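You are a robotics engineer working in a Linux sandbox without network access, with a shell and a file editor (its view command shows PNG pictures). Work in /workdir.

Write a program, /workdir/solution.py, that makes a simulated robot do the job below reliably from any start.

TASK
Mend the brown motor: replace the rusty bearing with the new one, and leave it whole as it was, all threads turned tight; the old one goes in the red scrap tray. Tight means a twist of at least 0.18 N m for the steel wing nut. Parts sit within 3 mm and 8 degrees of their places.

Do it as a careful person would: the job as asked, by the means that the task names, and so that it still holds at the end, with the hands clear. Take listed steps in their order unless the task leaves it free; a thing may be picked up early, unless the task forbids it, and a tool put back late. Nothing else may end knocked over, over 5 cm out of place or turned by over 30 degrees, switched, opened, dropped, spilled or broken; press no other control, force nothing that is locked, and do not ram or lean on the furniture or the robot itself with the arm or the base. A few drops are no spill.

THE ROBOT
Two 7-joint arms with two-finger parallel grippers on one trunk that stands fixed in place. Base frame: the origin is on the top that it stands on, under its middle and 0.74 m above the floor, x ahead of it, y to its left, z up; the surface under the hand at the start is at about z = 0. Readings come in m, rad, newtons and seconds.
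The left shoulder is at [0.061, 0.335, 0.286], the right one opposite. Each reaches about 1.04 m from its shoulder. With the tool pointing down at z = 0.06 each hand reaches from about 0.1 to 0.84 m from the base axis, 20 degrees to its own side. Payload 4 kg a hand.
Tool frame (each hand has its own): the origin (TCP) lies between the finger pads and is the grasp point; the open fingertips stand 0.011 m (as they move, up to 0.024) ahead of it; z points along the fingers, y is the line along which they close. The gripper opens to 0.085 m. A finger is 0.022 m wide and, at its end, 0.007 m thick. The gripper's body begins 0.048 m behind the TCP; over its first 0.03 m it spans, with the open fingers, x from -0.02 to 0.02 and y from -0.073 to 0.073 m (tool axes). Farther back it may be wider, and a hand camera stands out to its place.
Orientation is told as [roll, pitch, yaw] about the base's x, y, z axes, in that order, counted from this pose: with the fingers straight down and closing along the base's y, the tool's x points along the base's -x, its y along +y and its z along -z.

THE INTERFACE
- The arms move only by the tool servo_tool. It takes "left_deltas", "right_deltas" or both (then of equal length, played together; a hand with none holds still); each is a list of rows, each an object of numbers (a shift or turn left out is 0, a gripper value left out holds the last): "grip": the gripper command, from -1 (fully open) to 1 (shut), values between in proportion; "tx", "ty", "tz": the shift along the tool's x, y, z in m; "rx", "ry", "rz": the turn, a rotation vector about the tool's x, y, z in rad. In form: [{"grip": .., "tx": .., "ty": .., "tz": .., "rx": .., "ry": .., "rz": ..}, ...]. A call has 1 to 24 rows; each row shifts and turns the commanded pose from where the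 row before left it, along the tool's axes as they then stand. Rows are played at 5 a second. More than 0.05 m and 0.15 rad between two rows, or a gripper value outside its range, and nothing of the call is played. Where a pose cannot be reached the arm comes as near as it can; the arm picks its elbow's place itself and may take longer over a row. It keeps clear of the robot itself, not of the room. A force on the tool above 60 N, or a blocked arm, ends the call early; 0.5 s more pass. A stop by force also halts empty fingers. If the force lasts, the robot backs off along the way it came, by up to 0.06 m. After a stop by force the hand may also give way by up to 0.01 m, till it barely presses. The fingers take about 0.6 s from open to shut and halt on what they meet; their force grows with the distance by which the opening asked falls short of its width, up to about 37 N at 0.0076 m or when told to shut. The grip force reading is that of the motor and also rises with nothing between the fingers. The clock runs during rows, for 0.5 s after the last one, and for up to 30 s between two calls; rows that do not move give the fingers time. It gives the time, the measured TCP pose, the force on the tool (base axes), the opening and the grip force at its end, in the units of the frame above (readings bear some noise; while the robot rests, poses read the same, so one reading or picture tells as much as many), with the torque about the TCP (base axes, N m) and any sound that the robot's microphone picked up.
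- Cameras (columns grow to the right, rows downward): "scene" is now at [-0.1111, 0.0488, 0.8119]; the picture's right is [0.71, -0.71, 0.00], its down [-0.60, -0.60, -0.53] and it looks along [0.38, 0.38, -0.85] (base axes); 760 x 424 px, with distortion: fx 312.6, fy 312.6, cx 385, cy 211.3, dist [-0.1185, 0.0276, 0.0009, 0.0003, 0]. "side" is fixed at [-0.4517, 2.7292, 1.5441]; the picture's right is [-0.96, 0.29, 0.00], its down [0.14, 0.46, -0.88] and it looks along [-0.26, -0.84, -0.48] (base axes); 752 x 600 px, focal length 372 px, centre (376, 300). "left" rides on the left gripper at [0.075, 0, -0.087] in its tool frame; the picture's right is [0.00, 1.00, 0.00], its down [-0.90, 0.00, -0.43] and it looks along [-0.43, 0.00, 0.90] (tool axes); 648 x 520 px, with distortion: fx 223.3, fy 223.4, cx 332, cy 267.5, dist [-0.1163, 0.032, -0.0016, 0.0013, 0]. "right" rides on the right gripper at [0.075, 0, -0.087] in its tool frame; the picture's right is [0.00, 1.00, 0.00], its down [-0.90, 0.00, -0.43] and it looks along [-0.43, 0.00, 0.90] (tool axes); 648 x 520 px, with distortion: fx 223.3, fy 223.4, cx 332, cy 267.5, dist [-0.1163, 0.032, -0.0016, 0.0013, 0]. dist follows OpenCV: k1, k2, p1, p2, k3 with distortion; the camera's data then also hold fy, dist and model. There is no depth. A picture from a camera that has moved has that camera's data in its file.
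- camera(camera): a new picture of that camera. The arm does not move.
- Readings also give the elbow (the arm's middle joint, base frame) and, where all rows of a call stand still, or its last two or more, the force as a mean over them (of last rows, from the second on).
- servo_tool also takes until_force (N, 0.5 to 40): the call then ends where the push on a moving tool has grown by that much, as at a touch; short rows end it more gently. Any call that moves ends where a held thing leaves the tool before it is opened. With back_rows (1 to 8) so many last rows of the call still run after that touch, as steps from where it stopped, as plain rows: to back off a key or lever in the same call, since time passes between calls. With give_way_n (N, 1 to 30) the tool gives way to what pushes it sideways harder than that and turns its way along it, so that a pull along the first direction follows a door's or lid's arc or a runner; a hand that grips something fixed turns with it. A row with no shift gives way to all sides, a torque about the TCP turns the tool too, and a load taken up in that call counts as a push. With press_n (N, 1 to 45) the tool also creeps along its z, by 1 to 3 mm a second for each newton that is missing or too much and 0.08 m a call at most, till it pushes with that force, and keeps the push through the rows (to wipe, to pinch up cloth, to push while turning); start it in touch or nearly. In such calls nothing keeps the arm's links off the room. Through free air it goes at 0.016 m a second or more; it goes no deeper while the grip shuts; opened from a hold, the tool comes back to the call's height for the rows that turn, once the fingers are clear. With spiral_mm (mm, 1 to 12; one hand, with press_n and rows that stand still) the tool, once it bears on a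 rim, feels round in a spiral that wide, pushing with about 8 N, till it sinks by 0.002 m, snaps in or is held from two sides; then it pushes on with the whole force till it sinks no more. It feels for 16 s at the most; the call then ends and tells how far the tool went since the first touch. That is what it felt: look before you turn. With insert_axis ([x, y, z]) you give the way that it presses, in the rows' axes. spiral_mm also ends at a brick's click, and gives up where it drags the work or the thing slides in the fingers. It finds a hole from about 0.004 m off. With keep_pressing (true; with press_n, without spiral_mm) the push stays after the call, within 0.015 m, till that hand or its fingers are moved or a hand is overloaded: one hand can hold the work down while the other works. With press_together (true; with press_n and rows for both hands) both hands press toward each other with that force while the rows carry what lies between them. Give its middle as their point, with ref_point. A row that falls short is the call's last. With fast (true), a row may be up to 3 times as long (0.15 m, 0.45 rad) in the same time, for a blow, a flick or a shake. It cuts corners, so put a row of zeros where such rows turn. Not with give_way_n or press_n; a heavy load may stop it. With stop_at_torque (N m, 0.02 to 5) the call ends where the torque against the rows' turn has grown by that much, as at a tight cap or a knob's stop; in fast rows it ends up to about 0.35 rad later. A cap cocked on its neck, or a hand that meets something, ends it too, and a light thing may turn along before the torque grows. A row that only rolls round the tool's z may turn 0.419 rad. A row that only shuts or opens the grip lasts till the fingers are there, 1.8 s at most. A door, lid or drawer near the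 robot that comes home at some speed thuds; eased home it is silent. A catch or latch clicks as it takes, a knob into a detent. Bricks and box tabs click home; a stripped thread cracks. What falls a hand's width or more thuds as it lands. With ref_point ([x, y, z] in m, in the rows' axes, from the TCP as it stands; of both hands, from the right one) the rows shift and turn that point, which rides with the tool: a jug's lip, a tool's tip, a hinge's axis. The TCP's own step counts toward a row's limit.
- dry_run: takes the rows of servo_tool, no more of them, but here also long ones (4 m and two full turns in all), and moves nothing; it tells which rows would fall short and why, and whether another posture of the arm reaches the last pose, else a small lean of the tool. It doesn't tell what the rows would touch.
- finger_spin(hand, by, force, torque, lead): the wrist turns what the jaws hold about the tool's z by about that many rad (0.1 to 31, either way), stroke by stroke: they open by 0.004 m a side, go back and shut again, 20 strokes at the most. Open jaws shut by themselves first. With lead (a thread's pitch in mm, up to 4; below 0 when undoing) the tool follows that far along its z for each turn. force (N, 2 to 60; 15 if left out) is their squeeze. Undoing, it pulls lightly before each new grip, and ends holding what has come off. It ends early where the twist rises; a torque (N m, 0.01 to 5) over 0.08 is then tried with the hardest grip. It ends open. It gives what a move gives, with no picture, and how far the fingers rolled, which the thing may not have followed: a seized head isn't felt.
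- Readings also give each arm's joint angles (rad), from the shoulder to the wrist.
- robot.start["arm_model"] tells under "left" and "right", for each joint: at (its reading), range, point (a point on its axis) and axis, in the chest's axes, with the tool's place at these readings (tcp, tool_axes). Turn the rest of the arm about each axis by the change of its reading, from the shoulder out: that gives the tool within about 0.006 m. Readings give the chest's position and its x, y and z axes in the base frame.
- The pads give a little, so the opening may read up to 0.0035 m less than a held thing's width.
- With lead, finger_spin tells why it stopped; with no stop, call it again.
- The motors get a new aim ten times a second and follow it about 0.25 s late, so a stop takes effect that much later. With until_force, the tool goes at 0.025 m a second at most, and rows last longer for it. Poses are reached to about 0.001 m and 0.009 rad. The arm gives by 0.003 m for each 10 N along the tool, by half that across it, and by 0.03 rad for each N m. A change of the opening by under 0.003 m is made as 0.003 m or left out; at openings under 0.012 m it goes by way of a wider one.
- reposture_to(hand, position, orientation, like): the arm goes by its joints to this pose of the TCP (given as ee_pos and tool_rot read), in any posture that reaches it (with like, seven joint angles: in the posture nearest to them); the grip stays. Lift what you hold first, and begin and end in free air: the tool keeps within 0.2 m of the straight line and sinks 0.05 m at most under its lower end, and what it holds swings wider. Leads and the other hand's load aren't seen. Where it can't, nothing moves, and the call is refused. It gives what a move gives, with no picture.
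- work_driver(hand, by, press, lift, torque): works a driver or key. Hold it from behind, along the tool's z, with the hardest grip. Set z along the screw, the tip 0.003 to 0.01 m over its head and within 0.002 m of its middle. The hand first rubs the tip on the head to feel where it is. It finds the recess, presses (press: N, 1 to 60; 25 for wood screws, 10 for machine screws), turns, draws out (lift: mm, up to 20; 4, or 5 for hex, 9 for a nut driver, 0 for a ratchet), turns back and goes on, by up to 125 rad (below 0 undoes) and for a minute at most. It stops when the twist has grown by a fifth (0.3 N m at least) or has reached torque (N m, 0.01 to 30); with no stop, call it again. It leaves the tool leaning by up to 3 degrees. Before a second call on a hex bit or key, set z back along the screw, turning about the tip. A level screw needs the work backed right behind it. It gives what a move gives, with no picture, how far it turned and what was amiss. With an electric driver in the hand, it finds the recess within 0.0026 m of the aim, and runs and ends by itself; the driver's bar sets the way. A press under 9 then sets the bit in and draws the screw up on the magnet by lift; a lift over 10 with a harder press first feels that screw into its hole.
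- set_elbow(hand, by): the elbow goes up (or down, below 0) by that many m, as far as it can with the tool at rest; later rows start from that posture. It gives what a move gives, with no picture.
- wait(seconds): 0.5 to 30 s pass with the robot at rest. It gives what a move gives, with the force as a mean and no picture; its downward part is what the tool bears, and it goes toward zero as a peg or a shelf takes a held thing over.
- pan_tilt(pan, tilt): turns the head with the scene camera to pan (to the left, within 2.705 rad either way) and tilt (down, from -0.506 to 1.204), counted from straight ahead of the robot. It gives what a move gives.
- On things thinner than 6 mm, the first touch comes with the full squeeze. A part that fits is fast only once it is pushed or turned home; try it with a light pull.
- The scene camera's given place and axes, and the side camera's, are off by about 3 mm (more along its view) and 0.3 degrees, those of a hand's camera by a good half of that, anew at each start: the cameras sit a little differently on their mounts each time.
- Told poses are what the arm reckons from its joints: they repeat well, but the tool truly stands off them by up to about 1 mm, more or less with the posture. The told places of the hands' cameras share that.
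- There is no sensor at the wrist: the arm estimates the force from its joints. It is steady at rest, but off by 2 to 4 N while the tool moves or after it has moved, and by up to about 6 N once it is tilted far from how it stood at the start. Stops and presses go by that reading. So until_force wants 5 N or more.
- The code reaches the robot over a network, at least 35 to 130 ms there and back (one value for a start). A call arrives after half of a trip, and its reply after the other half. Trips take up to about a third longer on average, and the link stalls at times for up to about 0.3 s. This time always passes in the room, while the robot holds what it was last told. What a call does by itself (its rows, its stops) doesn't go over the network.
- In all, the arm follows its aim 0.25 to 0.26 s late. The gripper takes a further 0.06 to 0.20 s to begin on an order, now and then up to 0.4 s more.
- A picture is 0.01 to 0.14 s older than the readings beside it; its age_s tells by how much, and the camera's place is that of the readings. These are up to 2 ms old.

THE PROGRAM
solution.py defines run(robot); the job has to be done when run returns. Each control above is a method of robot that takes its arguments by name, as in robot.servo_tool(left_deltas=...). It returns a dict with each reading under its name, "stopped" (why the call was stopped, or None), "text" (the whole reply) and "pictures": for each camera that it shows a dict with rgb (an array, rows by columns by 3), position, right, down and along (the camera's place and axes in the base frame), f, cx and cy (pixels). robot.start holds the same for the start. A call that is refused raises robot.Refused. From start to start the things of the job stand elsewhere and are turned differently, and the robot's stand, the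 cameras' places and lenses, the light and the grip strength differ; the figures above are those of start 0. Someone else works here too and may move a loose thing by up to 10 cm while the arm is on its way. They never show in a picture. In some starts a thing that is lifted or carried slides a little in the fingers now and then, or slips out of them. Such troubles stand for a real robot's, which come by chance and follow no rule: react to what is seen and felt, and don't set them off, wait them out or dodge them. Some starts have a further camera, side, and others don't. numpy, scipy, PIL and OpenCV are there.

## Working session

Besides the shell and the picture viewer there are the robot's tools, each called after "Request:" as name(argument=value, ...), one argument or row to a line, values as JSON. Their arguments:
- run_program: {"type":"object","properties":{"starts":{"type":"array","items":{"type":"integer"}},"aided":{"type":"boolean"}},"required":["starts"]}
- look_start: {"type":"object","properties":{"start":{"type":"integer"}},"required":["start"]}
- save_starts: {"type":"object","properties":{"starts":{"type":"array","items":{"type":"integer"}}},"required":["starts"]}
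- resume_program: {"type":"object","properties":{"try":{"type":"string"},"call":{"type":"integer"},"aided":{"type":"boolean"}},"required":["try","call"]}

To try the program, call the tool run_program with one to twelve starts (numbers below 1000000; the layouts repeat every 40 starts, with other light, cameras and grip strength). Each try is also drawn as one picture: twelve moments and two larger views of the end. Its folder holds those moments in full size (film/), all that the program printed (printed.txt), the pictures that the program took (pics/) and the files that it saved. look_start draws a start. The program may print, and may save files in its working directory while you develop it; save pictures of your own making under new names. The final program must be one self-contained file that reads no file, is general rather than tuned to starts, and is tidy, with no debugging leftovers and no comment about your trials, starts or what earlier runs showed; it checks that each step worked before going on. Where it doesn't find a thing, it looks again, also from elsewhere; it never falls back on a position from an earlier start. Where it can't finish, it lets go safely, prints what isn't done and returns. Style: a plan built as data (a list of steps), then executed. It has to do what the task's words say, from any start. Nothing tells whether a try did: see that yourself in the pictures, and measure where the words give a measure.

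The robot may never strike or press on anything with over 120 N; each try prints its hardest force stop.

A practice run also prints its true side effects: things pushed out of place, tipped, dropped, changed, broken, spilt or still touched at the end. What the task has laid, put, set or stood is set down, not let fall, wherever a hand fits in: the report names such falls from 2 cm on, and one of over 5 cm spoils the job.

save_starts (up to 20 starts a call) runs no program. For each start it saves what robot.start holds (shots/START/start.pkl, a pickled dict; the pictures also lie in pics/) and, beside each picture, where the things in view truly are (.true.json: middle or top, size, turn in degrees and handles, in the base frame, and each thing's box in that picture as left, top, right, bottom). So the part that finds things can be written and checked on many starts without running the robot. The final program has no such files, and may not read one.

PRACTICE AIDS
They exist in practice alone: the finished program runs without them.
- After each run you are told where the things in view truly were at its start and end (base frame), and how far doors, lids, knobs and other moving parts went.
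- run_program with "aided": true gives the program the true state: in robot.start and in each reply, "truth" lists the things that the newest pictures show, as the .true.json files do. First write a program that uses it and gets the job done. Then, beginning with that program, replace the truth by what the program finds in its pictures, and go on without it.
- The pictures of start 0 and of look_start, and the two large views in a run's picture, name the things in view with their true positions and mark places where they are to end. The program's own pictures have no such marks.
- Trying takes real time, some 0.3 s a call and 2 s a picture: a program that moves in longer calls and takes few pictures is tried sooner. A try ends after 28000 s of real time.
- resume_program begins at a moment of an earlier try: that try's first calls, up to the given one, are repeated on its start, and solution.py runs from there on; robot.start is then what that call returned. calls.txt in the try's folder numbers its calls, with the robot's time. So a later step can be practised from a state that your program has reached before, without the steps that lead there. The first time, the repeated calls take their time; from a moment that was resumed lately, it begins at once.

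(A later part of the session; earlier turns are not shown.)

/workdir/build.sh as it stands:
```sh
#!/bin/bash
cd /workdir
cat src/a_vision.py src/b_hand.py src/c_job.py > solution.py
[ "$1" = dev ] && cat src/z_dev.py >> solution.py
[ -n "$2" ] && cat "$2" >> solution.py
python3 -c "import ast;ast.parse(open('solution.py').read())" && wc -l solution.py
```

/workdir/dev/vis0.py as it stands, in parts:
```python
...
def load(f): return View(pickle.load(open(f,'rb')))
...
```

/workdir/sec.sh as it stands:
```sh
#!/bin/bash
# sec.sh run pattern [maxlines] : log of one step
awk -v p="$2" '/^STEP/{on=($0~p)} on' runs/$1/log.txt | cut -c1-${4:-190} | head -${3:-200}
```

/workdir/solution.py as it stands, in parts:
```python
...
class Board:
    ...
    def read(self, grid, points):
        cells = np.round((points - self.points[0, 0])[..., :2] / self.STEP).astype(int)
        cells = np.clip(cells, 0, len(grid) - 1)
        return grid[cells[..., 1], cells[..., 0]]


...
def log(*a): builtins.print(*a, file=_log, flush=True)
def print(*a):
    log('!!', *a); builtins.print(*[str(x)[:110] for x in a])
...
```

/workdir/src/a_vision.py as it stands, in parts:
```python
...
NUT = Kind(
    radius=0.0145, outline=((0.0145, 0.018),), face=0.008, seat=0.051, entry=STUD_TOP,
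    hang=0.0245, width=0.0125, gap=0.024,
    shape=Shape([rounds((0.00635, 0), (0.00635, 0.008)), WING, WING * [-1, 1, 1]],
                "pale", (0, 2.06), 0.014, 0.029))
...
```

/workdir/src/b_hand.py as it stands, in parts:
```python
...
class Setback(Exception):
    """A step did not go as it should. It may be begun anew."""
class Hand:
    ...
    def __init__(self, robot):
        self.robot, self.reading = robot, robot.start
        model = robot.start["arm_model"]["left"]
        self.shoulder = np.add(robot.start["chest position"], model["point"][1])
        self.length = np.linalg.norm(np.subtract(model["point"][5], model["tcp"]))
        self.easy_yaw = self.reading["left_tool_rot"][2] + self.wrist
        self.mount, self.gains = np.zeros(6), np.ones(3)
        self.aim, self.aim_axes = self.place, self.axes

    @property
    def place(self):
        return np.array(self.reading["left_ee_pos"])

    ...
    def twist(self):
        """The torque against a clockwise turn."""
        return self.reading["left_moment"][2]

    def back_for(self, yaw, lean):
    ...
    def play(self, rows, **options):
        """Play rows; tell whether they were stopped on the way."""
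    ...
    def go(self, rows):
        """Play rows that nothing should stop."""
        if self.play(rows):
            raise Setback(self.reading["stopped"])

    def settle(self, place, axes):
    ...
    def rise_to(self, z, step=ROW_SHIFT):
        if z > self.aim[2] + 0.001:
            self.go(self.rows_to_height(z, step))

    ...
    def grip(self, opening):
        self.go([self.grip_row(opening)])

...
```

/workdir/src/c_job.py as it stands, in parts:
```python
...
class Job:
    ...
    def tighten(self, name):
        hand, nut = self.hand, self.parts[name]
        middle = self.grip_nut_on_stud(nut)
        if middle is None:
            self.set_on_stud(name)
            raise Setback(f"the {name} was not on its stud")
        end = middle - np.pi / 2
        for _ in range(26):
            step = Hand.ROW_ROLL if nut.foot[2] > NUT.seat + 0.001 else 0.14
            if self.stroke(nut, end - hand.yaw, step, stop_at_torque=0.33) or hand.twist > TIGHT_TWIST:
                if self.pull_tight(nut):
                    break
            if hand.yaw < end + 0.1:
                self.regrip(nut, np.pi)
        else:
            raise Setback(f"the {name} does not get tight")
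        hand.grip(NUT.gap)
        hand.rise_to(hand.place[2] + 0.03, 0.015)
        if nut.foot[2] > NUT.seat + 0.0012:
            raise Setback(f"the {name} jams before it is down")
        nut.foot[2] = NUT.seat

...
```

```bash
cd /workdir && cp final_v1.py solution.py
cat > dev/tight.py <<'E'
import re,sys,glob,pickle,numpy as np
pat=re.compile(r'#(\d+) \d+s (\d+)r (.*?)\[([\d.\- ]+)\] r(\S+) F(\S+) M(\S+) o(\S+)')
def wrap(a): return (a+np.pi)%(2*np.pi)-np.pi
for run in sys.argv[1:]:
  for d in sorted(glob.glob(f'runs/{run}_*')):
    L=open(d+'/log.txt').read().split('\n')
    n=len(glob.glob(d+'/v*.pkl')); tr=pickle.load(open(f'{d}/v{n}.pkl','rb'))['truth'] or []
    mot=[t for t in tr if t['name']=='motor top cover']
    nuts=[t for t in tr if t['name']=='steel wing nut']
    steps=[];cur=None
    for l in L:
        if l.startswith('STEP'):
            cur=[] if 'tight' in l else None
            if cur is not None: steps.append(cur)
        elif cur is not None: cur.append(l)
    out=[]
    for S in steps:
        R=[];last=None
        for l in S:
            m=pat.search(l)
            if m: R.append((int(m[2]),np.array(m[4].split(),float),float(m[5].split(',')[2]),float(m[7]),float(m[8])))
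        if not R: continue
        free=[r[3] for r in R if r[4]>20]
        k=max([i for i in range(len(R)) if R[i][4]<16] or [0])
        if k+1>=len(R): continue
        back=wrap(R[k][2]-R[k+1][2])
        p=R[k][1][:2]/1e3
        t=min(nuts,key=lambda t:np.linalg.norm(np.array(t['centre'][:2])-p)) if nuts else None
        ok=t and np.linalg.norm(np.array(t['centre'][:2])-p)<0.01 and mot
        y=f"y{(t['yaw']-mot[0]['yaw']-135)%180:3.0f} z{t['centre'][2]*1e3:.0f}" if ok else 'y  ? z ?'
        out.append(f"b{np.mean(free):+.2f} M{np.mean([r[3] for r in R[k-2:k+1]]):.2f} sb{back/0.03:+.2f} {y}")
    print(d.split('/')[1].replace('_start','/').ljust(9),' | '.join(out))
E
python3 dev/tight.py 028 030 031 033 036
```

```text
028/200   b-0.08 M0.51 sb+0.63 y157 z60 | b-0.03 M0.53 sb+0.83 y141 z60 | b-0.03 M0.48 sb+0.87 y152 z60
028/201   b+0.07 M0.48 sb+0.47 y134 z60 | b+0.07 M0.50 sb+0.47 y128 z60 | b+0.05 M0.49 sb+0.30 y134 z60
028/202   b-0.10 M0.49 sb+0.63 y113 z60 | b-0.16 M0.46 sb+0.70 y145 z60 | b-0.13 M0.47 sb+0.47 y137 z60
028/203   b+0.10 M0.45 sb+0.37 y139 z60 | b+0.11 M0.49 sb+0.20 y131 z60 | b+0.12 M0.55 sb+0.63 y119 z60
028/204   b-0.25 M0.50 sb+0.93 y102 z60 | b-0.28 M0.50 sb+0.70 y102 z60 | b-0.33 M0.51 sb+0.93 y101 z60
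028/205   b-0.05 M0.49 sb+0.57 y105 z60 | b-0.10 M0.49 sb+0.63 y114 z60 | b-0.08 M0.50 sb+0.63 y117 z60
028/206   b+0.13 M0.55 sb+0.37 y113 z60 | b+0.18 M0.50 sb+0.70 y130 z60 | b+0.16 M0.61 sb+0.63 y115 z60
028/207   b+0.03 M0.49 sb+0.63 y127 z60 | b+0.04 M0.46 sb+0.67 y121 z60 | b+0.01 M0.52 sb+0.63 y118 z60
028/208   b+0.07 M0.47 sb+0.57 y122 z60 | b+0.03 M0.47 sb+0.63 y123 z60 | b+0.05 M0.45 sb+0.47 y130 z60
028/209   b+0.03 M0.46 sb+0.37 y132 z60 | b-0.05 M0.48 sb+0.63 y109 z60 | b+0.01 M0.50 sb+0.57 y125 z60
028/211   b-0.07 M0.49 sb+0.67 y109 z60 | b-0.09 M0.50 sb+0.70 y120 z60 | b-0.03 M0.48 sb+0.70 y114 z60
028/215   b+0.03 M0.52 sb+0.60 y124 z60 | b-0.07 M0.51 sb+0.33 y151 z60 | b-0.01 M0.61 sb+0.77 y132 z60
030/242   b+0.06 M0.49 sb+0.37 y139 z60 | b-0.05 M0.56 sb+0.13 y166 z60 | b+0.05 M0.50 sb+0.63 y145 z60
030/250   b-0.03 M0.49 sb+0.50 y117 z60 | b-0.11 M0.57 sb+0.63 y129 z60 | b-0.16 M0.46 sb+0.67 y133 z60
030/252   b+0.02 M0.46 sb+0.63 y103 z60 | b+0.05 M0.46 sb+0.67 y115 z60 | b+0.04 M0.48 sb+0.40 y128 z60
030/253   b+0.13 M0.46 sb+0.40 y126 z60 | b+0.03 M0.53 sb+0.33 y128 z60 | b+0.02 M0.49 sb+0.63 y125 z60
030/257   b+0.28 M0.67 sb+0.47 y150 z60 | b+0.18 M0.56 sb+0.37 y172 z60 | b+0.20 M0.61 sb+0.33 y161 z60
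030/259   
030/262   b+0.15 M0.47 sb+0.37 y132 z60 | b+0.12 M0.50 sb+0.37 y134 z60 | b+0.13 M0.55 sb+0.37 y134 z60
030/268   b-0.08 M0.48 sb+0.57 y118 z60 | b-0.04 M0.50 sb+0.60 y108 z60 | b+0.02 M0.54 sb+0.47 y121 z60
030/269   b-0.12 M0.49 sb+0.90 y159 z60 | b-0.18 M0.47 sb+0.63 y149 z60 | b-0.19 M0.52 sb+0.77 y133 z60
030/270   b+0.11 M0.50 sb+0.40 y123 z60 | b+0.08 M0.48 sb+0.47 y126 z60 | b+0.06 M0.49 sb+0.33 y135 z60
031/290   b+0.12 M0.53 sb+0.37 y133 z60 | b+0.11 M0.46 sb+0.33 y145 z60 | b+0.12 M0.47 sb+0.47 y155 z60
031/299   b+0.12 M0.58 sb+0.37 y136 z60 | b+0.05 M0.59 sb+0.27 y154 z60 | b+0.09 M0.57 sb+0.57 y125 z60
031/301   
031/307   b+0.00 M0.48 sb+0.33 y128 z60 | b-0.02 M0.52 sb+0.63 y177 z60 | b+0.03 M0.50 sb+0.43 y128 z60
031/311   b+0.11 M0.46 sb+0.63 y122 z60 | b+0.14 M0.55 sb+0.33 y150 z60 | b+0.13 M0.48 sb+0.33 y152 z60
031/313   b+0.13 M0.53 sb+0.67 y123 z60 | b+0.08 M0.51 sb+0.40 y145 z60 | b+0.07 M0.54 sb+0.33 y153 z60
031/318   b-0.02 M0.65 sb-0.33 y 93 z60 | b-0.15 M0.45 sb+0.67 y105 z60 | b-0.11 M0.52 sb+0.60 y 76 z60
031/320   b+0.13 M0.48 sb+0.33 y  4 z60 | b+0.12 M0.49 sb+0.33 y129 z60 | b+0.14 M0.61 sb+0.67 y122 z60
031/324   b-0.01 M0.47 sb+0.33 y155 z60 | b+0.07 M0.46 sb+0.27 y179 z60 | b+0.04 M0.53 sb+0.43 y  6 z60
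031/327   b-0.01 M0.59 sb+0.63 y107 z60 | b-0.02 M0.51 sb+0.63 y114 z60 | b-0.01 M0.46 sb+0.53 y109 z60
031/331   b+0.00 M0.54 sb+0.60 y117 z60 | b-0.04 M0.49 sb+0.13 y122 z60 | b-0.00 M0.47 sb+0.37 y127 z60
031/335   b-0.08 M0.47 sb+0.93 y114 z60 | b-0.08 M0.52 sb+0.67 y 75 z60 | b-0.04 M0.54 sb+0.57 y114 z60
033/362   b+0.10 M0.49 sb+0.43 y132 z60 | b+0.08 M0.60 sb+0.77 y119 z60 | b+0.05 M0.51 sb+0.63 y114 z60
033/363   b+0.27 M0.55 sb+0.37 y155 z60 | b+0.21 M0.47 sb+0.27 y164 z60 | b+0.35 M0.67 sb+0.63 y 93 z60
033/366   b+0.12 M0.48 sb+0.37 y130 z60 | b+0.11 M0.48 sb+0.60 y128 z60 | b+0.10 M0.50 sb+0.57 y115 z60
033/369   b+0.00 M0.55 sb+0.63 y 29 z60 | b-0.00 M0.53 sb+0.17 y113 z60 | b-0.01 M0.47 sb+0.37 y130 z60
033/374   b+0.09 M0.47 sb+0.37 y137 z60 | b+0.05 M0.59 sb+0.60 y118 z60 | b+0.06 M0.53 sb+0.47 y133 z60
033/377   b-0.21 M0.52 sb+0.93 y 13 z60 | b-0.14 M0.51 sb+0.90 y107 z60 | b-0.19 M0.48 sb+0.60 y108 z60
033/381   b+0.05 M0.49 sb+0.67 y116 z60 | b-0.02 M0.48 sb+0.37 y 99 z60 | b-0.02 M0.47 sb+0.33 y136 z60
033/385   b+0.13 M0.45 sb+0.37 y131 z60 | b+0.16 M0.48 sb+0.30 y134 z60 | b+0.09 M0.49 sb+0.33 y119 z60
033/392   b+0.07 M0.53 sb+0.33 y127 z60 | b+0.00 M0.50 sb+0.47 y117 z60 | b+0.03 M0.57 sb+0.67 y128 z60
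033/396   b+0.02 M0.48 sb+0.33 y142 z60 | b-0.02 M0.51 sb+0.63 y145 z60 | b-0.01 M0.51 sb+0.67 y123 z60
036/1007  b+0.15 M0.59 sb+0.33 y122 z60 | b+0.26 M0.47 sb+0.07 y136 z60 | b+0.31 M0.56 sb+0.37 y138 z60
036/1015  b+0.03 M0.53 sb+0.60 y129 z60 | b+0.00 M0.47 sb+0.63 y160 z60 | b+0.01 M0.46 sb+0.37 y139 z60
036/1022  b+0.31 M0.49 sb+0.00 y 10 z61 | b+0.29 M0.51 sb+0.37 y141 z60 | b+0.33 M0.68 sb+0.70 y135 z60
```

```bash
cd /workdir && cat > dev/tight2.py <<'E'
import re,sys,glob,pickle,numpy as np
pat=re.compile(r'#(\d+) \d+s (\d+)r (.*?)\[([\d.\- ]+)\] r(\S+) F(\S+) M(\S+) o(\S+)')
def wrap(a): return (a+np.pi)%(2*np.pi)-np.pi
rel=[];loose=[];free=[];pairs={}
for run in sys.argv[1:]:
  for d in sorted(glob.glob(f'runs/{run}_*')):
    L=open(d+'/log.txt').read().split('\n')
    steps=[];cur=None
    for l in L:
        if l.startswith('STEP'):
            cur=[] if 'tight' in l else None
            if cur is not None: steps.append(cur)
        elif cur is not None: cur.append(l)
    for S in steps:
        R=[]
        for l in S:
            m=pat.search(l)
            if m: R.append((int(m[2]),np.array(m[4].split(),float),float(m[5].split(',')[2]),float(m[7]),float(m[8]),m[3],'stopped' in l))
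        if not R: continue
        fr=np.array([r[3] for r in R if r[4]>20]); b=fr.mean(); free+=list(fr-b)
        rg=np.array([r[3] for r in R if r[0]>=14 and r[4]<16])   # after regrip
        st=np.array([r[3] for r in R if 'stop_a' in r[5] and not r[6]][:-1])
        k=max([i for i in range(len(R)) if R[i][4]<16] or [0])
        if k+1>=len(R) or not len(rg): continue
        rel.append((b,rg.mean(),R[k][3]-R[k+1][3],wrap(R[k][2]-R[k+1][2])/0.03,np.mean([r[3] for r in R[k-2:k+1]])-b,R[k+1][3]-b,st.mean()-b if len(st) else 0,st.std() if len(st) else 0,d))
A=np.array([r[:-1] for r in rel]); np.set_printoptions(precision=2,suppress=True,linewidth=200)
print('free noise sd',np.std(free),np.percentile(free,[0.5,5,95,99.5]))
for i,n in enumerate(['bias','regrip mean','drop','springback','M3-b','after-b','stroke end-b','stroke sd']): print(n.ljust(13),np.percentile(A[:,i],[0,2,10,50,90,98,100]))
print('bias vs regrip sd',np.std(A[:,0]-A[:,1]),np.mean(A[:,0]-A[:,1]))
print(np.corrcoef(A[:,[0,2,3,4]].T))
for r in sorted(rel,key=lambda r:r[2])[:14]: print(np.array(r[:-1]),r[-1])
E
python3 dev/tight2.py 028 030 031 033 036; ./sec.sh 028_start204 'turn the first' 140 130 | grep -v '^ =\|PIC\|>settle' | tail -32
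```

```text
free noise sd 0.08198453841542128 [-0.23 -0.14  0.13  0.21]
bias          [-0.33 -0.22 -0.11  0.03  0.16  0.31  0.35]
regrip mean   [-0.23 -0.19 -0.08  0.07  0.2   0.31  0.35]
drop          [0.05 0.26 0.33 0.51 0.72 0.85 0.94]
springback    [-0.33  0.11  0.33  0.53  0.7   0.93  0.93]
M3-b          [0.18 0.24 0.35 0.47 0.62 0.74 0.84]
after-b       [-0.2  -0.12 -0.06  0.04  0.14  0.19  0.23]
stroke end-b  [-0.1  -0.06 -0.03  0.02  0.07  0.1   0.14]
stroke sd     [0.03 0.04 0.05 0.07 0.1  0.12 0.13]
bias vs regrip sd 0.04913089242895087 -0.03227478064177411
[[ 1.   -0.62 -0.47 -0.92]
 [-0.62  1.    0.53  0.72]
 [-0.47  0.53  1.    0.49]
 [-0.92  0.72  0.49  1.  ]]
[0.31 0.27 0.05 0.   0.18 0.21 0.01 0.11] runs/036_start1022
[ 0.26  0.18  0.25  0.07  0.21  0.16 -0.04  0.05] runs/036_start1007
[ 0.1   0.09  0.26  0.37  0.36 -0.01  0.    0.08] runs/028_start203
[ 0.18  0.13  0.26  0.7   0.32  0.08 -0.06  0.07] runs/028_start206
[0.07 0.1  0.28 0.47 0.43 0.08 0.03 0.06] runs/028_start201
[0.15 0.16 0.28 0.37 0.32 0.04 0.03 0.04] runs/030_start262
[ 0.12  0.11  0.3   0.37  0.36  0.12 -0.02  0.1 ] runs/033_start366
[0.13 0.22 0.31 0.37 0.32 0.23 0.02 0.11] runs/033_start385
[ 0.31  0.23  0.32  0.37  0.25  0.08 -0.1   0.09] runs/036_start1007
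[0.09 0.29 0.32 0.33 0.4  0.1  0.09 0.1 ] runs/033_start385
[0.15 0.21 0.32 0.33 0.43 0.14 0.   0.09] runs/036_start1007
[ 0.14  0.14  0.33  0.33  0.41 -0.05  0.06  0.11] runs/031_start311
[0.06 0.07 0.33 0.37 0.43 0.14 0.02 0.09] runs/030_start242
[0.18 0.26 0.33 0.37 0.38 0.12 0.05 0.09] runs/030_start257
  #388 801s 8r stop_a=0.33 [503.9 638.0 77.2] r0,0,1.316 F3,-4,-1 M-0.13 o12.0 J-1.1,1.0,-1.0,1.8  
  #389 806s 15r  [504.0 638.2 77.7] r0,2,-1.819 F-1,-1,-0 M-0.02 o12.0 J-0.0,1.1,1.2,0.0  
  #390 808s 8r stop_a=0.33 [503.9 638.7 76.9] r2,-2,1.323 F2,-3,-0 M-0.27 o12.0 J-1.1,1.1,-1.0,1.8  
  #391 813s 15r  [503.7 638.3 79.1] r2,0,-1.819 F0,0,-1 M-0.15 o12.0 J-0.0,1.0,1.1,-0.0  
  #392 816s 8r stop_a=0.33 [503.8 638.7 78.2] r0,0,1.321 F2,-2,-1 M-0.28 o12.0 J-1.1,1.1,-1.1,1.7  
  #393 821s 15r  [503.9 638.6 77.8] r0,0,-1.817 F-1,0,0 M-0.37 o12.0 J-0.0,1.0,1.1,-0.0  
  #394 826s 8r stop_a=0.33 [503.9 638.3 77.1] r2,-5,1.330 F1,-0,-2 M-0.25 o12.0 J-1.1,1.1,-1.1,1.7  
  #395 831s 15r  [504.0 638.3 80.1] r2,-3,-1.815 F1,-2,2 M-0.26 o12.0 J-0.1,1.0,1.1,-0.0  
  #396 838s 23r stop_a=0.33 [503.9 638.5 79.4] r-2,-2,1.329 F-0,-1,2 M-0.19 o12.0 J-0.4,0.8,0.3,2.7  
  #397 843s 15r  [503.7 638.8 76.7] r2,2,-1.819 F1,-0,1 M-0.39 o12.0 J-0.0,1.1,1.2,0.0  
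  #398 846s 23r stop_a=0.33 [503.9 638.7 76.6] r0,2,-2.498 F-0,-1,0 M-0.21 o12.0 J-0.1,1.0,1.0,0.6 stopped in row 6 (left hand): t
 >pull_tight first wing nut
  #399 847s 1r  [503.9 638.7 76.6] r0,2,-2.550 F0,-0,-1 M-0.17 o12.0 J-0.1,1.0,1.0,0.7  
  #400 848s 1r  [503.9 638.7 76.6] r0,2,-2.613 F-0,-0,-0 M-0.08 o12.0 J-0.1,1.0,1.0,0.7  
  #401 848s 1r  [503.9 638.7 76.6] r0,2,-2.674 F0,-1,0 M-0.24 o12.0 J-0.1,1.0,1.0,0.8  
  #402 849s 1r  [503.9 638.7 76.6] r0,2,-2.737 F2,0,-0 M-0.36 o12.0 J-0.1,1.0,1.0,0.8  
  #403 853s 16r stop_a=0.33 [503.9 638.4 76.4] r0,2,2.171 F-1,-1,-0 M-0.33 o12.0 J-0.2,0.9,0.7,2.0 stopped in row 11 (left hand): 
 >pull_tight first wing nut
  #404 854s 1r  [503.9 638.5 76.4] r2,0,2.126 F0,0,-1 M-0.02 o12.0 J-0.2,0.9,0.6,2.1  
  #405 855s 1r  [503.9 638.5 76.4] r0,2,2.072 F0,0,-1 M0.09 o12.0 J-0.3,0.8,0.6,2.1  
  #406 855s 1r  [503.9 638.5 76.4] r2,2,2.011 F1,-0,-1 M0.12 o12.3 J-0.3,0.8,0.6,2.2  
  #407 856s 1r  [503.9 638.5 76.4] r2,2,1.949 F1,-0,0 M-0.02 o12.3 J-0.3,0.8,0.6,2.2  
  #408 858s 5r stop_a=0.33 [503.9 638.5 76.4] r2,2,1.695 F-1,-0,-1 M-0.16 o12.0 J-0.3,0.8,0.5,2.4 stopped in row 3 (left hand): th
 >pull_tight first wing nut
  #409 858s 1r  [503.9 638.6 76.4] r2,0,1.651 F1,0,1 M0.21 o12.7 J-0.3,0.8,0.5,2.5  
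  #410 859s 1r  [503.9 638.6 76.4] r2,0,1.595 F0,1,0 M0.23 o12.7 J-0.3,0.8,0.5,2.5  
  #411 860s 1r  [504.0 638.6 76.4] r2,0,1.534 F1,-0,-0 M0.43 o12.7 J-0.3,0.8,0.5,2.6  
  #412 861s 1r  [504.0 638.6 76.4] r0,2,1.475 F1,-1,-2 M0.41 o13.1 J-0.3,0.8,0.5,2.6  
  #413 861s 1r  [504.0 638.6 76.4] r0,2,1.413 F2,-1,-2 M0.51 o13.1 J-0.3,0.8,0.5,2.7  
  #414 862s 1r  [504.1 638.6 76.4] r0,2,1.358 F2,-1,-1 M0.58 o13.1 J-0.4,0.8,0.4,2.7  
  #415 864s 1r  [504.1 638.6 76.4] r0,2,1.330 F3,-1,-1 M-0.27 o23.9 J-0.4,0.8,0.4,2.7  
  #416 865s 2r  [504.1 638.5 106.0] r0,0,1.330 F1,1,-2 M-0.36 o23.9 J-0.3,0.8,0.5,2.7  
```

```bash
cd /workdir && python3 - <<'E'
import re,numpy as np
pat=re.compile(r'#(\d+) (\d+)s (\d+)r (.*?)\[([\d.\- ]+)\] r(\S+) F(\S+) M(\S+) o(\S+)')
for d in ['036_start1022','028_start204','036_start1007','033_start363','033_start377']:
    R=np.array([(int(m[2]),float(m[8])) for m in map(pat.search,open(f'runs/{d}/log.txt')) if m and float(m[9])>20])
    print(d,' '.join(f'{R[(R[:,0]//120)==k,1].mean():+.2f}' for k in range(int(R[-1,0]//120)+1)))
E
head -16 src/a_vision.py; grep -n "twist\|TWIST" src/*.py | grep -v z_dev
```

```text
036_start1022 +0.21 +0.25 +0.25 +0.23 +0.26 +0.25 +0.30 +0.31 +0.33 +0.31 +0.27 +0.31
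028_start204 -0.24 -0.25 -0.27 -0.25 -0.28 -0.28 -0.24 -0.27 -0.35 -0.24 -0.31
036_start1007 +0.15 +0.17 +0.22 +0.11 +0.19 +0.15 +0.14 +0.21 +0.29 +0.24 +0.28
033_start363 +0.17 +0.20 +0.15 +0.22 +0.28 +0.24 +0.29 +0.26 +0.20 +0.33 +0.33 +0.30
033_start377 -0.28 -0.24 -0.25 -0.22 -0.25 -0.23 -0.21 -0.19 -0.20 -0.17 -0.20 -0.18
"""Mend the brown motor: swap its rusty bearing for the new one and close it up tight.

The left arm does the work, guided by its hand camera and by touch.
Lengths are in metres, angles in radians, places in the base frame.
"""
from collections import namedtuple
from dataclasses import dataclass, field
from itertools import islice, product

import cv2
import numpy as np
from scipy.ndimage import gaussian_filter
from scipy.optimize import least_squares
from scipy.spatial.transform import Rotation

UP = np.array([0.0, 0.0, 1.0])
src/b_hand.py:70:    def twist(self):
src/c_job.py:10:TIGHT_TWIST = 0.45          # over twice what is asked for, as the reading is rough
src/c_job.py:833:            if self.stroke(nut, end - hand.yaw, step, stop_at_torque=0.33) or hand.twist > TIGHT_TWIST:
src/c_job.py:848:        twists = [self.hand.twist]
src/c_job.py:849:        while len(twists) < 15 and self.hand.wrist < WRIST_SWING + 0.15:
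src/c_job.py:851:            twists.append(self.hand.twist)
src/c_job.py:852:            if len(twists) >= 3 and np.mean(twists[-3:]) > TIGHT_TWIST:
src/c_job.py:854:            if len(twists) >= 5 and np.mean(twists) < 0.1:
```

```bash
cd /workdir && python3 - <<'E'
def sub(f,a,b):
    s=open(f).read(); assert s.count(a)==1,(f,a,s.count(a)); open(f,'w').write(s.replace(a,b))
sub('src/a_vision.py','from collections import namedtuple','from collections import deque, namedtuple')
sub('src/b_hand.py','''        self.aim, self.aim_axes = self.place, self.axes

    @property
    def place(self):''','''        self.aim, self.aim_axes = self.place, self.axes
        self.idle_twists = deque(maxlen=21)     # what the arm has lately read with no twist on the tool

    @property
    def place(self):''')
sub('src/b_hand.py','''        """The torque against a clockwise turn."""
        return self.reading["left_moment"][2]
''','''        """The torque against a clockwise turn, less the offset of its reading."""
        return self.reading["left_moment"][2] - np.median(self.idle_twists)
''')
sub('src/b_hand.py','''        """Play rows that nothing should stop."""
        if self.play(rows):
            raise Setback(self.reading["stopped"])
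''','''        """Play rows that nothing should stop, and that leave no twist on the tool."""
        if self.play(rows):
            raise Setback(self.reading["stopped"])
        self.idle_twists.append(self.reading["left_moment"][2])
''')
sub('src/c_job.py','''TIGHT_TWIST = 0.45          # over twice what is asked for, as the reading is rough
''','''TIGHT_TWIST = 0.5           # over twice what is asked for, as the reading is rough
PROOF_TWIST = 0.3           # by which the reading has to fall when the fingers let go of a tight nut
''')
sub('src/c_job.py','''        hand.grip(NUT.gap)
        hand.rise_to(hand.place[2] + 0.03, 0.015)
        if nut.foot[2] > NUT.seat + 0.0012:
''','''        held = hand.twist
        hand.grip(NUT.gap)
        borne = held - hand.twist
        hand.rise_to(hand.place[2] + 0.03, 0.015)
        if borne < PROOF_TWIST:
            raise Setback(f"the {name} has not borne enough twist")
        if nut.foot[2] > NUT.seat + 0.0012:
''')
E
./build.sh && diff final_v1.py solution.py; ./build.sh dev
```

```text
1631 solution.py
6c6
< from collections import namedtuple
---
> from collections import deque, namedtuple
514a515
>         self.idle_twists = deque(maxlen=21)     # what the arm has lately read with no twist on the tool
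555,556c556,557
<         """The torque against a clockwise turn."""
<         return self.reading["left_moment"][2]
---
>         """The torque against a clockwise turn, less the offset of its reading."""
>         return self.reading["left_moment"][2] - np.median(self.idle_twists)
627c628
<         """Play rows that nothing should stop."""
---
>         """Play rows that nothing should stop, and that leave no twist on the tool."""
629a631
>         self.idle_twists.append(self.reading["left_moment"][2])
700c702,703
< TIGHT_TWIST = 0.45          # over twice what is asked for, as the reading is rough
---
> TIGHT_TWIST = 0.5           # over twice what is asked for, as the reading is rough
> PROOF_TWIST = 0.3           # by which the reading has to fall when the fingers let go of a tight nut
1529a1533
>         held = hand.twist
1530a1535
>         borne = held - hand.twist
1531a1537,1538
>         if borne < PROOF_TWIST:
>             raise Setback(f"the {name} has not borne enough twist")
1733 solution.py
```

Request:
run_program(
  starts=[1022,1007,1015,204,363,257],
  aided=true,
)

```text
start 1022: the program ran to its end; ended at 1342 s after 640 calls; force stops 0; side effects: none; picture: runs/037_start1022/film.png
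truly, at the start (base frame, m): new bearing middle [0.599, 0.467, 0.015], turned 162.0 degrees; motor top cover middle [0.484, 0.555, 0.072], turned -135.0 degrees; cream canopy middle [0.484, 0.555, 0.108], turned -135.0 degrees; steel wing nut middle [0.546, 0.494, 0.06], turned -135.0 degrees; steel wing nut middle [0.507, 0.639, 0.06], turned -135.0 degrees; steel wing nut middle [0.401, 0.533, 0.06], turned -135.0 degrees; red scrap tray top [0.231, 0.453, 0.013], turned -45.0 degrees; ceiling fan motor middle [0.484, 0.555, 0.071], turned -135.0 degrees; blue work t-shirt middle [0.258, 0.078, 0.044], its own corners (two of the hem, then the upper outer ends) [[0.186, 0.139, 0.003], [0.278, 0.084, 0.002], [0.113, 0.047, 0.012], [0.252, 0.168, 0.001]], the middle of its top edge [0.313, -0.021, 0.004], 12% lying open; ceiling fan job board middle [0.495, 0.544, 0.016], turned -135.0 degrees; red scrap tray middle [0.231, 0.453, 0.02], turned -45.0 degrees; ceiling fan leaflet middle [0.723, 0.302, 0.133], turned -149.0 degrees; bright starting coil middle [0.152, -0.11, 0.034], turned -45.0 degrees
truly, at the end (base frame, m): new bearing middle [0.483, 0.553, 0.074], turned 161.0 degrees; motor top cover middle [0.484, 0.553, 0.072], turned -136.0 degrees; cream canopy middle [0.484, 0.553, 0.108], turned -134.0 degrees; steel wing nut middle [0.543, 0.491, 0.06], turned 130.0 degrees; steel wing nut middle [0.507, 0.636, 0.06], turned 126.0 degrees; steel wing nut middle [0.399, 0.533, 0.06], turned 121.0 degrees; rusty bearing middle [0.235, 0.458, 0.019], turned -111.0 degrees; red scrap tray top [0.231, 0.453, 0.013], turned -45.0 degrees; ceiling fan motor middle [0.483, 0.553, 0.071], turned -136.0 degrees; ceiling fan job board middle [0.495, 0.544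, 0.016], turned -135.0 degrees; blue work t-shirt middle [0.258, 0.078, 0.044], its own corners (two of the hem, then the upper outer ends) [[0.186, 0.139, 0.003], [0.278, 0.084, 0.002], [0.113, 0.047, 0.012], [0.252, 0.168, 0.001]], the middle of its top edge [0.313, -0.021, 0.004], 12% lying open; red scrap tray middle [0.231, 0.453, 0.02], turned -45.0 degrees; ceiling fan leaflet middle [0.723, 0.302, 0.133], turned -149.0 degrees; bright starting coil middle [0.152, -0.11, 0.034], turned -45.0 degrees
The motor is mended.

start 1007: the program ran to its end; ended at 1393 s after 686 calls; force stops 0; side effects: none; picture: runs/037_start1007/film.png
truly, at the start (base frame, m): new bearing middle [0.344, 0.435, 0.015], turned 0.0 degrees; motor top cover middle [0.484, 0.555, 0.072], turned -135.0 degrees; cream canopy middle [0.484, 0.555, 0.108], turned -135.0 degrees; steel wing nut middle [0.546, 0.494, 0.06], turned -135.0 degrees; steel wing nut middle [0.507, 0.639, 0.06], turned -135.0 degrees; steel wing nut middle [0.401, 0.533, 0.06], turned -135.0 degrees; red scrap tray top [0.226, 0.417, 0.013], turned -135.0 degrees; blue work t-shirt middle [0.258, 0.078, 0.044], its own corners (two of the hem, then the upper outer ends) [[0.186, 0.139, 0.003], [0.278, 0.084, 0.002], [0.113, 0.047, 0.012], [0.252, 0.168, 0.001]], the middle of its top edge [0.313, -0.021, 0.004], 12% lying open; ceiling fan motor middle [0.484, 0.555, 0.071], turned -135.0 degrees; ceiling fan job board middle [0.495, 0.544, 0.016], turned -135.0 degrees; red scrap tray middle [0.226, 0.417, 0.02], turned -135.0 degrees; bright starting coil middle [0.152, -0.11, 0.034], turned -45.0 degrees; dark running coil middle [0.103, -0.06, 0.034], turned -45.0 degrees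; dark running coil middle [0.117, -0.145, 0.034], turned -45.0 degrees; bright starting coil middle [0.067, -0.095, 0.034], turned -45.0 degrees
truly, at the end (base frame, m): new bearing middle [0.483, 0.554, 0.074], turned 0.0 degrees; motor top cover middle [0.483, 0.554, 0.072], turned -136.0 degrees; cream canopy middle [0.483, 0.554, 0.108], turned -138.0 degrees; steel wing nut middle [0.543, 0.492, 0.06], turned 108.0 degrees; steel wing nut middle [0.507, 0.637, 0.06], turned 102.0 degrees; steel wing nut middle [0.399, 0.533, 0.06], turned 106.0 degrees; rusty bearing middle [0.228, 0.418, 0.019], turned -118.0 degrees; red scrap tray top [0.226, 0.417, 0.013], turned -135.0 degrees; ceiling fan motor middle [0.483, 0.554, 0.071], turned -136.0 degrees; ceiling fan job board middle [0.495, 0.544, 0.016], turned -135.0 degrees; blue work t-shirt middle [0.258, 0.078, 0.044], its own corners (two of the hem, then the upper outer ends) [[0.186, 0.139, 0.003], [0.278, 0.084, 0.002], [0.113, 0.047, 0.012], [0.252, 0.168, 0.001]], the middle of its top edge [0.313, -0.021, 0.004], 12% lying open; red scrap tray middle [0.226, 0.417, 0.02], turned -135.0 degrees; bright starting coil middle [0.152, -0.11, 0.034], turned -45.0 degrees; ceiling fan leaflet middle [0.763, 0.348, 0.133], turned -134.0 degrees; dark running coil middle [0.103, -0.06, 0.034], turned -45.0 degrees; dark running coil middle [0.117, -0.145, 0.034], turned -45.0 degrees
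put the canopy back: the fingers missed the canopy
The motor is mended.

start 1015: the program ran to its end; ended at 1292 s after 634 calls; force stops 0; side effects: none; picture: runs/037_start1015/film.png
truly, at the start (base frame, m): new bearing middle [0.554, 0.414, 0.015], turned 85.0 degrees; motor top cover middle [0.449, 0.52, 0.072], turned -135.0 degrees; cream canopy middle [0.449, 0.52, 0.108], turned -135.0 degrees; steel wing nut middle [0.51, 0.458, 0.06], turned -135.0 degrees; steel wing nut middle [0.472, 0.603, 0.06], turned -135.0 degrees; steel wing nut middle [0.366, 0.497, 0.06], turned -135.0 degrees; red scrap tray top [0.29, 0.366, 0.013], turned -133.0 degrees; blue work t-shirt middle [0.222, 0.043, 0.044], its own corners (two of the hem, then the upper outer ends) [[0.151, 0.104, 0.003], [0.243, 0.049, 0.002], [0.077, 0.012, 0.012], [0.216, 0.133, 0.001]], the middle of its top edge [0.277, -0.056, 0.004], 12% lying open; ceiling fan motor middle [0.449, 0.52, 0.071], turned -135.0 degrees; ceiling fan job board middle [0.46, 0.509, 0.016], turned -135.0 degrees; bright starting coil middle [0.117, -0.145, 0.034], turned -45.0 degrees; red scrap tray middle [0.29, 0.366, 0.02], turned -133.0 degrees; dark running coil middle [0.067, -0.095, 0.034], turned -45.0 degrees; ceiling fan leaflet middle [0.681, 0.281, 0.133], turned -140.0 degrees
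truly, at the end (base frame, m): new bearing middle [0.449, 0.517, 0.074], turned 85.0 degrees; motor top cover middle [0.449, 0.517, 0.072], turned -136.0 degrees; cream canopy middle [0.45, 0.517, 0.108], turned -133.0 degrees; steel wing nut middle [0.509, 0.455, 0.06], turned 127.0 degrees; steel wing nut middle [0.472, 0.6, 0.06], turned 127.0 degrees; steel wing nut middle [0.365, 0.495, 0.06], turned 129.0 degrees; rusty bearing middle [0.298, 0.367, 0.019], turned -138.0 degrees; red scrap tray top [0.29, 0.366, 0.013], turned -133.0 degrees; ceiling fan motor middle [0.449, 0.517, 0.071], turned -136.0 degrees; ceiling fan job board middle [0.46, 0.509, 0.016], turned -135.0 degrees; blue work t-shirt middle [0.222, 0.043, 0.044], its own corners (two of the hem, then the upper outer ends) [[0.151, 0.104, 0.003], [0.243, 0.049, 0.002], [0.077, 0.012, 0.012], [0.216, 0.133, 0.001]], the middle of its top edge [0.277, -0.056, 0.004], 12% lying open; red scrap tray middle [0.29, 0.366, 0.02], turned -133.0 degrees; ceiling fan leaflet middle [0.681, 0.281, 0.133], turned -140.0 degrees; bright starting coil middle [0.117, -0.145, 0.034], turned -45.0 degrees
The motor is mended.

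start 204: the program ran to its end; ended at 1284 s after 629 calls; force stops 0; side effects: none; picture: runs/037_start204/film.png
truly, at the start (base frame, m): new bearing middle [0.397, 0.454, 0.015], turned -143.0 degrees; motor top cover middle [0.484, 0.555, 0.072], turned -135.0 degrees; cream canopy middle [0.484, 0.555, 0.108], turned -135.0 degrees; steel wing nut middle [0.546, 0.494, 0.06], turned -135.0 degrees; steel wing nut middle [0.507, 0.639, 0.06], turned -135.0 degrees; steel wing nut middle [0.401, 0.533, 0.06], turned -135.0 degrees; red scrap tray top [0.226, 0.417, 0.013], turned -135.0 degrees; blue work t-shirt middle [0.258, 0.078, 0.044], its own corners (two of the hem, then the upper outer ends) [[0.186, 0.139, 0.003], [0.278, 0.084, 0.002], [0.113, 0.047, 0.012], [0.252, 0.168, 0.001]], the middle of its top edge [0.313, -0.021, 0.004], 12% lying open; ceiling fan motor middle [0.484, 0.555, 0.071], turned -135.0 degrees; bright starting coil middle [0.152, -0.11, 0.034], turned -45.0 degrees; ceiling fan job board middle [0.495, 0.544, 0.016], turned -135.0 degrees; dark running coil middle [0.103, -0.06, 0.034], turned -45.0 degrees; red scrap tray middle [0.226, 0.417, 0.02], turned -135.0 degrees; dark running coil middle [0.117, -0.145, 0.034], turned -45.0 degrees; bright starting coil middle [0.067, -0.095, 0.034], turned -45.0 degrees
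truly, at the end (base frame, m): motor top cover middle [0.482, 0.556, 0.072], turned -136.0 degrees; cream canopy middle [0.482, 0.556, 0.108], turned -139.0 degrees; steel wing nut middle [0.543, 0.493, 0.06], turned 103.0 degrees; steel wing nut middle [0.506, 0.638, 0.06], turned 111.0 degrees; steel wing nut middle [0.399, 0.534, 0.06], turned 118.0 degrees; rusty bearing middle [0.227, 0.419, 0.019], turned -117.0 degrees; red scrap tray top [0.226, 0.417, 0.013], turned -135.0 degrees; ceiling fan motor middle [0.483, 0.555, 0.071], turned -136.0 degrees; ceiling fan job board middle [0.495, 0.545, 0.016], turned -135.0 degrees; blue work t-shirt middle [0.258, 0.078, 0.044], its own corners (two of the hem, then the upper outer ends) [[0.186, 0.139, 0.003], [0.278, 0.084, 0.002], [0.113, 0.047, 0.012], [0.252, 0.168, 0.001]], the middle of its top edge [0.313, -0.021, 0.004], 12% lying open; red scrap tray middle [0.226, 0.417, 0.02], turned -135.0 degrees; bright starting coil middle [0.152, -0.11, 0.034], turned -45.0 degrees; ceiling fan leaflet middle [0.714, 0.293, 0.133], turned -145.0 degrees; dark running coil middle [0.103, -0.06, 0.034], turned -45.0 degrees; dark running coil middle [0.117, -0.145, 0.034], turned -45.0 degrees; bright starting coil middle [0.067, -0.095, 0.034], turned -45.0 degrees
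The motor is mended.

start 363: the program ran to its end; ended at 1260 s after 641 calls; force stops 0; side effects: none; picture: runs/037_start363/film.png
truly, at the start (base frame, m): new bearing middle [0.357, 0.457, 0.015], turned -147.0 degrees; motor top cover middle [0.484, 0.555, 0.072], turned -135.0 degrees; cream canopy middle [0.484, 0.555, 0.108], turned -135.0 degrees; steel wing nut middle [0.546, 0.494, 0.06], turned -135.0 degrees; steel wing nut middle [0.507, 0.639, 0.06], turned -135.0 degrees; steel wing nut middle [0.401, 0.533, 0.06], turned -135.0 degrees; red scrap tray top [0.221, 0.472, 0.013], turned -148.0 degrees; blue work t-shirt middle [0.258, 0.078, 0.044], its own corners (two of the hem, then the upper outer ends) [[0.186, 0.139, 0.003], [0.278, 0.084, 0.002], [0.113, 0.047, 0.012], [0.252, 0.168, 0.001]], the middle of its top edge [0.313, -0.021, 0.004], 12% lying open; ceiling fan motor middle [0.484, 0.555, 0.071], turned -135.0 degrees; ceiling fan job board middle [0.495, 0.544, 0.016], turned -135.0 degrees; red scrap tray middle [0.221, 0.472, 0.02], turned -148.0 degrees; bright starting coil middle [0.152, -0.11, 0.034], turned -45.0 degrees; dark running coil middle [0.103, -0.06, 0.034], turned -45.0 degrees; dark running coil middle [0.117, -0.145, 0.034], turned -45.0 degrees; bright starting coil middle [0.067, -0.095, 0.034], turned -45.0 degrees
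truly, at the end (base frame, m): motor top cover middle [0.483, 0.556, 0.072], turned -136.0 degrees; cream canopy middle [0.483, 0.555, 0.108], turned -136.0 degrees; steel wing nut middle [0.543, 0.494, 0.06], turned 151.0 degrees; steel wing nut middle [0.506, 0.639, 0.06], turned 130.0 degrees; steel wing nut middle [0.399, 0.534, 0.06], turned 149.0 degrees; rusty bearing middle [0.227, 0.476, 0.019], turned -103.0 degrees; red scrap tray top [0.221, 0.472, 0.013], turned -148.0 degrees; ceiling fan motor middle [0.483, 0.556, 0.071], turned -136.0 degrees; ceiling fan job board middle [0.495, 0.545, 0.016], turned -135.0 degrees; blue work t-shirt middle [0.258, 0.078, 0.044], its own corners (two of the hem, then the upper outer ends) [[0.186, 0.139, 0.003], [0.278, 0.084, 0.002], [0.113, 0.047, 0.012], [0.252, 0.168, 0.001]], the middle of its top edge [0.313, -0.021, 0.004], 12% lying open; red scrap tray middle [0.221, 0.472, 0.02], turned -148.0 degrees; ceiling fan leaflet middle [0.753, 0.355, 0.133], turned -141.0 degrees; bright starting coil middle [0.152, -0.11, 0.034], turned -45.0 degrees; dark running coil middle [0.103, -0.06, 0.034], turned -45.0 degrees; dark running coil middle [0.117, -0.145, 0.034], turned -45.0 degrees; bright starting coil middle [0.067, -0.095, 0.034], turned -45.0 degrees
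The motor is mended.

start 257: the program ran to its end; ended at 1287 s after 595 calls; force stops 0; side effects: none; picture: runs/037_start257/film.png
truly, at the start (base frame, m): new bearing middle [0.4, 0.423, 0.015], turned 132.0 degrees; motor top cover middle [0.484, 0.555, 0.072], turned -135.0 degrees; cream canopy middle [0.484, 0.555, 0.108], turned -135.0 degrees; steel wing nut middle [0.546, 0.494, 0.06], turned -135.0 degrees; steel wing nut middle [0.507, 0.639, 0.06], turned -135.0 degrees; steel wing nut middle [0.401, 0.533, 0.06], turned -135.0 degrees; red scrap tray top [0.226, 0.417, 0.013], turned -135.0 degrees; blue work t-shirt middle [0.258, 0.078, 0.044], its own corners (two of the hem, then the upper outer ends) [[0.186, 0.139, 0.003], [0.278, 0.084, 0.002], [0.113, 0.047, 0.012], [0.252, 0.168, 0.001]], the middle of its top edge [0.313, -0.021, 0.004], 12% lying open; bright starting coil middle [0.152, -0.11, 0.034], turned -45.0 degrees; dark running coil middle [0.103, -0.06, 0.034], turned -45.0 degrees; ceiling fan motor middle [0.484, 0.555, 0.071], turned -135.0 degrees; red scrap tray middle [0.226, 0.417, 0.02], turned -135.0 degrees; dark running coil middle [0.117, -0.145, 0.034], turned -45.0 degrees; ceiling fan job board middle [0.495, 0.544, 0.016], turned -135.0 degrees; bright starting coil middle [0.067, -0.095, 0.034], turned -45.0 degrees; bright starting coil middle [0.081, -0.18, 0.034], turned -45.0 degrees
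truly, at the end (base frame, m): new bearing middle [0.484, 0.554, 0.074], turned 130.0 degrees; motor top cover middle [0.484, 0.554, 0.072], turned -136.0 degrees; cream canopy middle [0.484, 0.553, 0.108], turned -136.0 degrees; steel wing nut middle [0.543, 0.491, 0.06], turned 134.0 degrees; steel wing nut middle [0.508, 0.637, 0.06], turned 144.0 degrees; steel wing nut middle [0.4, 0.534, 0.06], turned 140.0 degrees; rusty bearing middle [0.23, 0.42, 0.019], turned -138.0 degrees; red scrap tray top [0.226, 0.417, 0.013], turned -135.0 degrees; ceiling fan motor middle [0.484, 0.554, 0.071], turned -136.0 degrees; ceiling fan job board middle [0.495, 0.544, 0.016], turned -135.0 degrees; blue work t-shirt middle [0.258, 0.078, 0.044], its own corners (two of the hem, then the upper outer ends) [[0.186, 0.139, 0.003], [0.278, 0.084, 0.002], [0.113, 0.047, 0.012], [0.252, 0.168, 0.001]], the middle of its top edge [0.313, -0.021, 0.004], 12% lying open; red scrap tray middle [0.226, 0.417, 0.02], turned -135.0 degrees; bright starting coil middle [0.152, -0.11, 0.034], turned -45.0 degrees; dark running coil middle [0.103, -0.06, 0.034], turned -45.0 degrees; ceiling fan leaflet middle [0.759, 0.353, 0.133], turned -125.0 degrees; dark running coil middle [0.117, -0.145, 0.034], turned -45.0 degrees
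The motor is mended.
```

```bash
cd /workdir && ./build.sh && cp solution.py final_v2.py && md5sum solution.py
python3 dev/tight.py 037; python3 dev/tight2.py 037 | head -9
```

```text
1631 solution.py
aec919861e5dbbe27ed4480280b82908  solution.py
037/1007  b+0.20 M0.74 sb+0.57 y103 z60 | b+0.15 M0.70 sb+0.63 y107 z60 | b+0.27 M1.00 sb+0.67 y109 z60
037/1015  b+0.03 M0.60 sb+0.60 y128 z60 | b+0.00 M0.54 sb+0.67 y130 z60 | b+0.01 M0.56 sb+0.63 y128 z60
037/1022  b+0.31 M0.89 sb+0.47 y127 z60 | b+0.33 M0.94 sb+0.67 y122 z60 | b+0.33 M0.97 sb+0.67 y131 z60
037/204   b-0.36 M0.32 sb+0.57 y112 z60 | b-0.32 M0.29 sb+0.60 y119 z60 | b-0.28 M0.32 sb+0.63 y104 z60
037/257   b+0.26 M0.78 sb+0.63 y145 z60 | b+0.24 M0.83 sb+0.63 y141 z60 | b+0.25 M0.81 sb+0.70 y135 z60
037/363   b+0.24 M0.84 sb+0.63 y131 z60 | b+0.27 M0.79 sb+0.63 y150 z60 | b+0.31 M0.82 sb+0.63 y152 z60
free noise sd 0.0941150065912757 [-0.21 -0.15  0.17  0.22]
bias          [-0.36 -0.34 -0.3   0.24  0.32  0.33  0.33]
regrip mean   [-0.23 -0.22 -0.15  0.26  0.33  0.35  0.35]
drop          [0.37 0.39 0.48 0.64 0.77 0.78 0.78]
springback    [0.47 0.5  0.57 0.63 0.67 0.69 0.7 ]
M3-b          [0.51 0.51 0.52 0.57 0.65 0.71 0.73]
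after-b       [-0.14 -0.14 -0.07  0.03  0.15  0.19  0.19]
stroke end-b  [-0.05 -0.05 -0.04  0.01  0.06  0.1   0.12]
stroke sd     [0.06 0.06 0.06 0.08 0.11 0.11 0.11]
```

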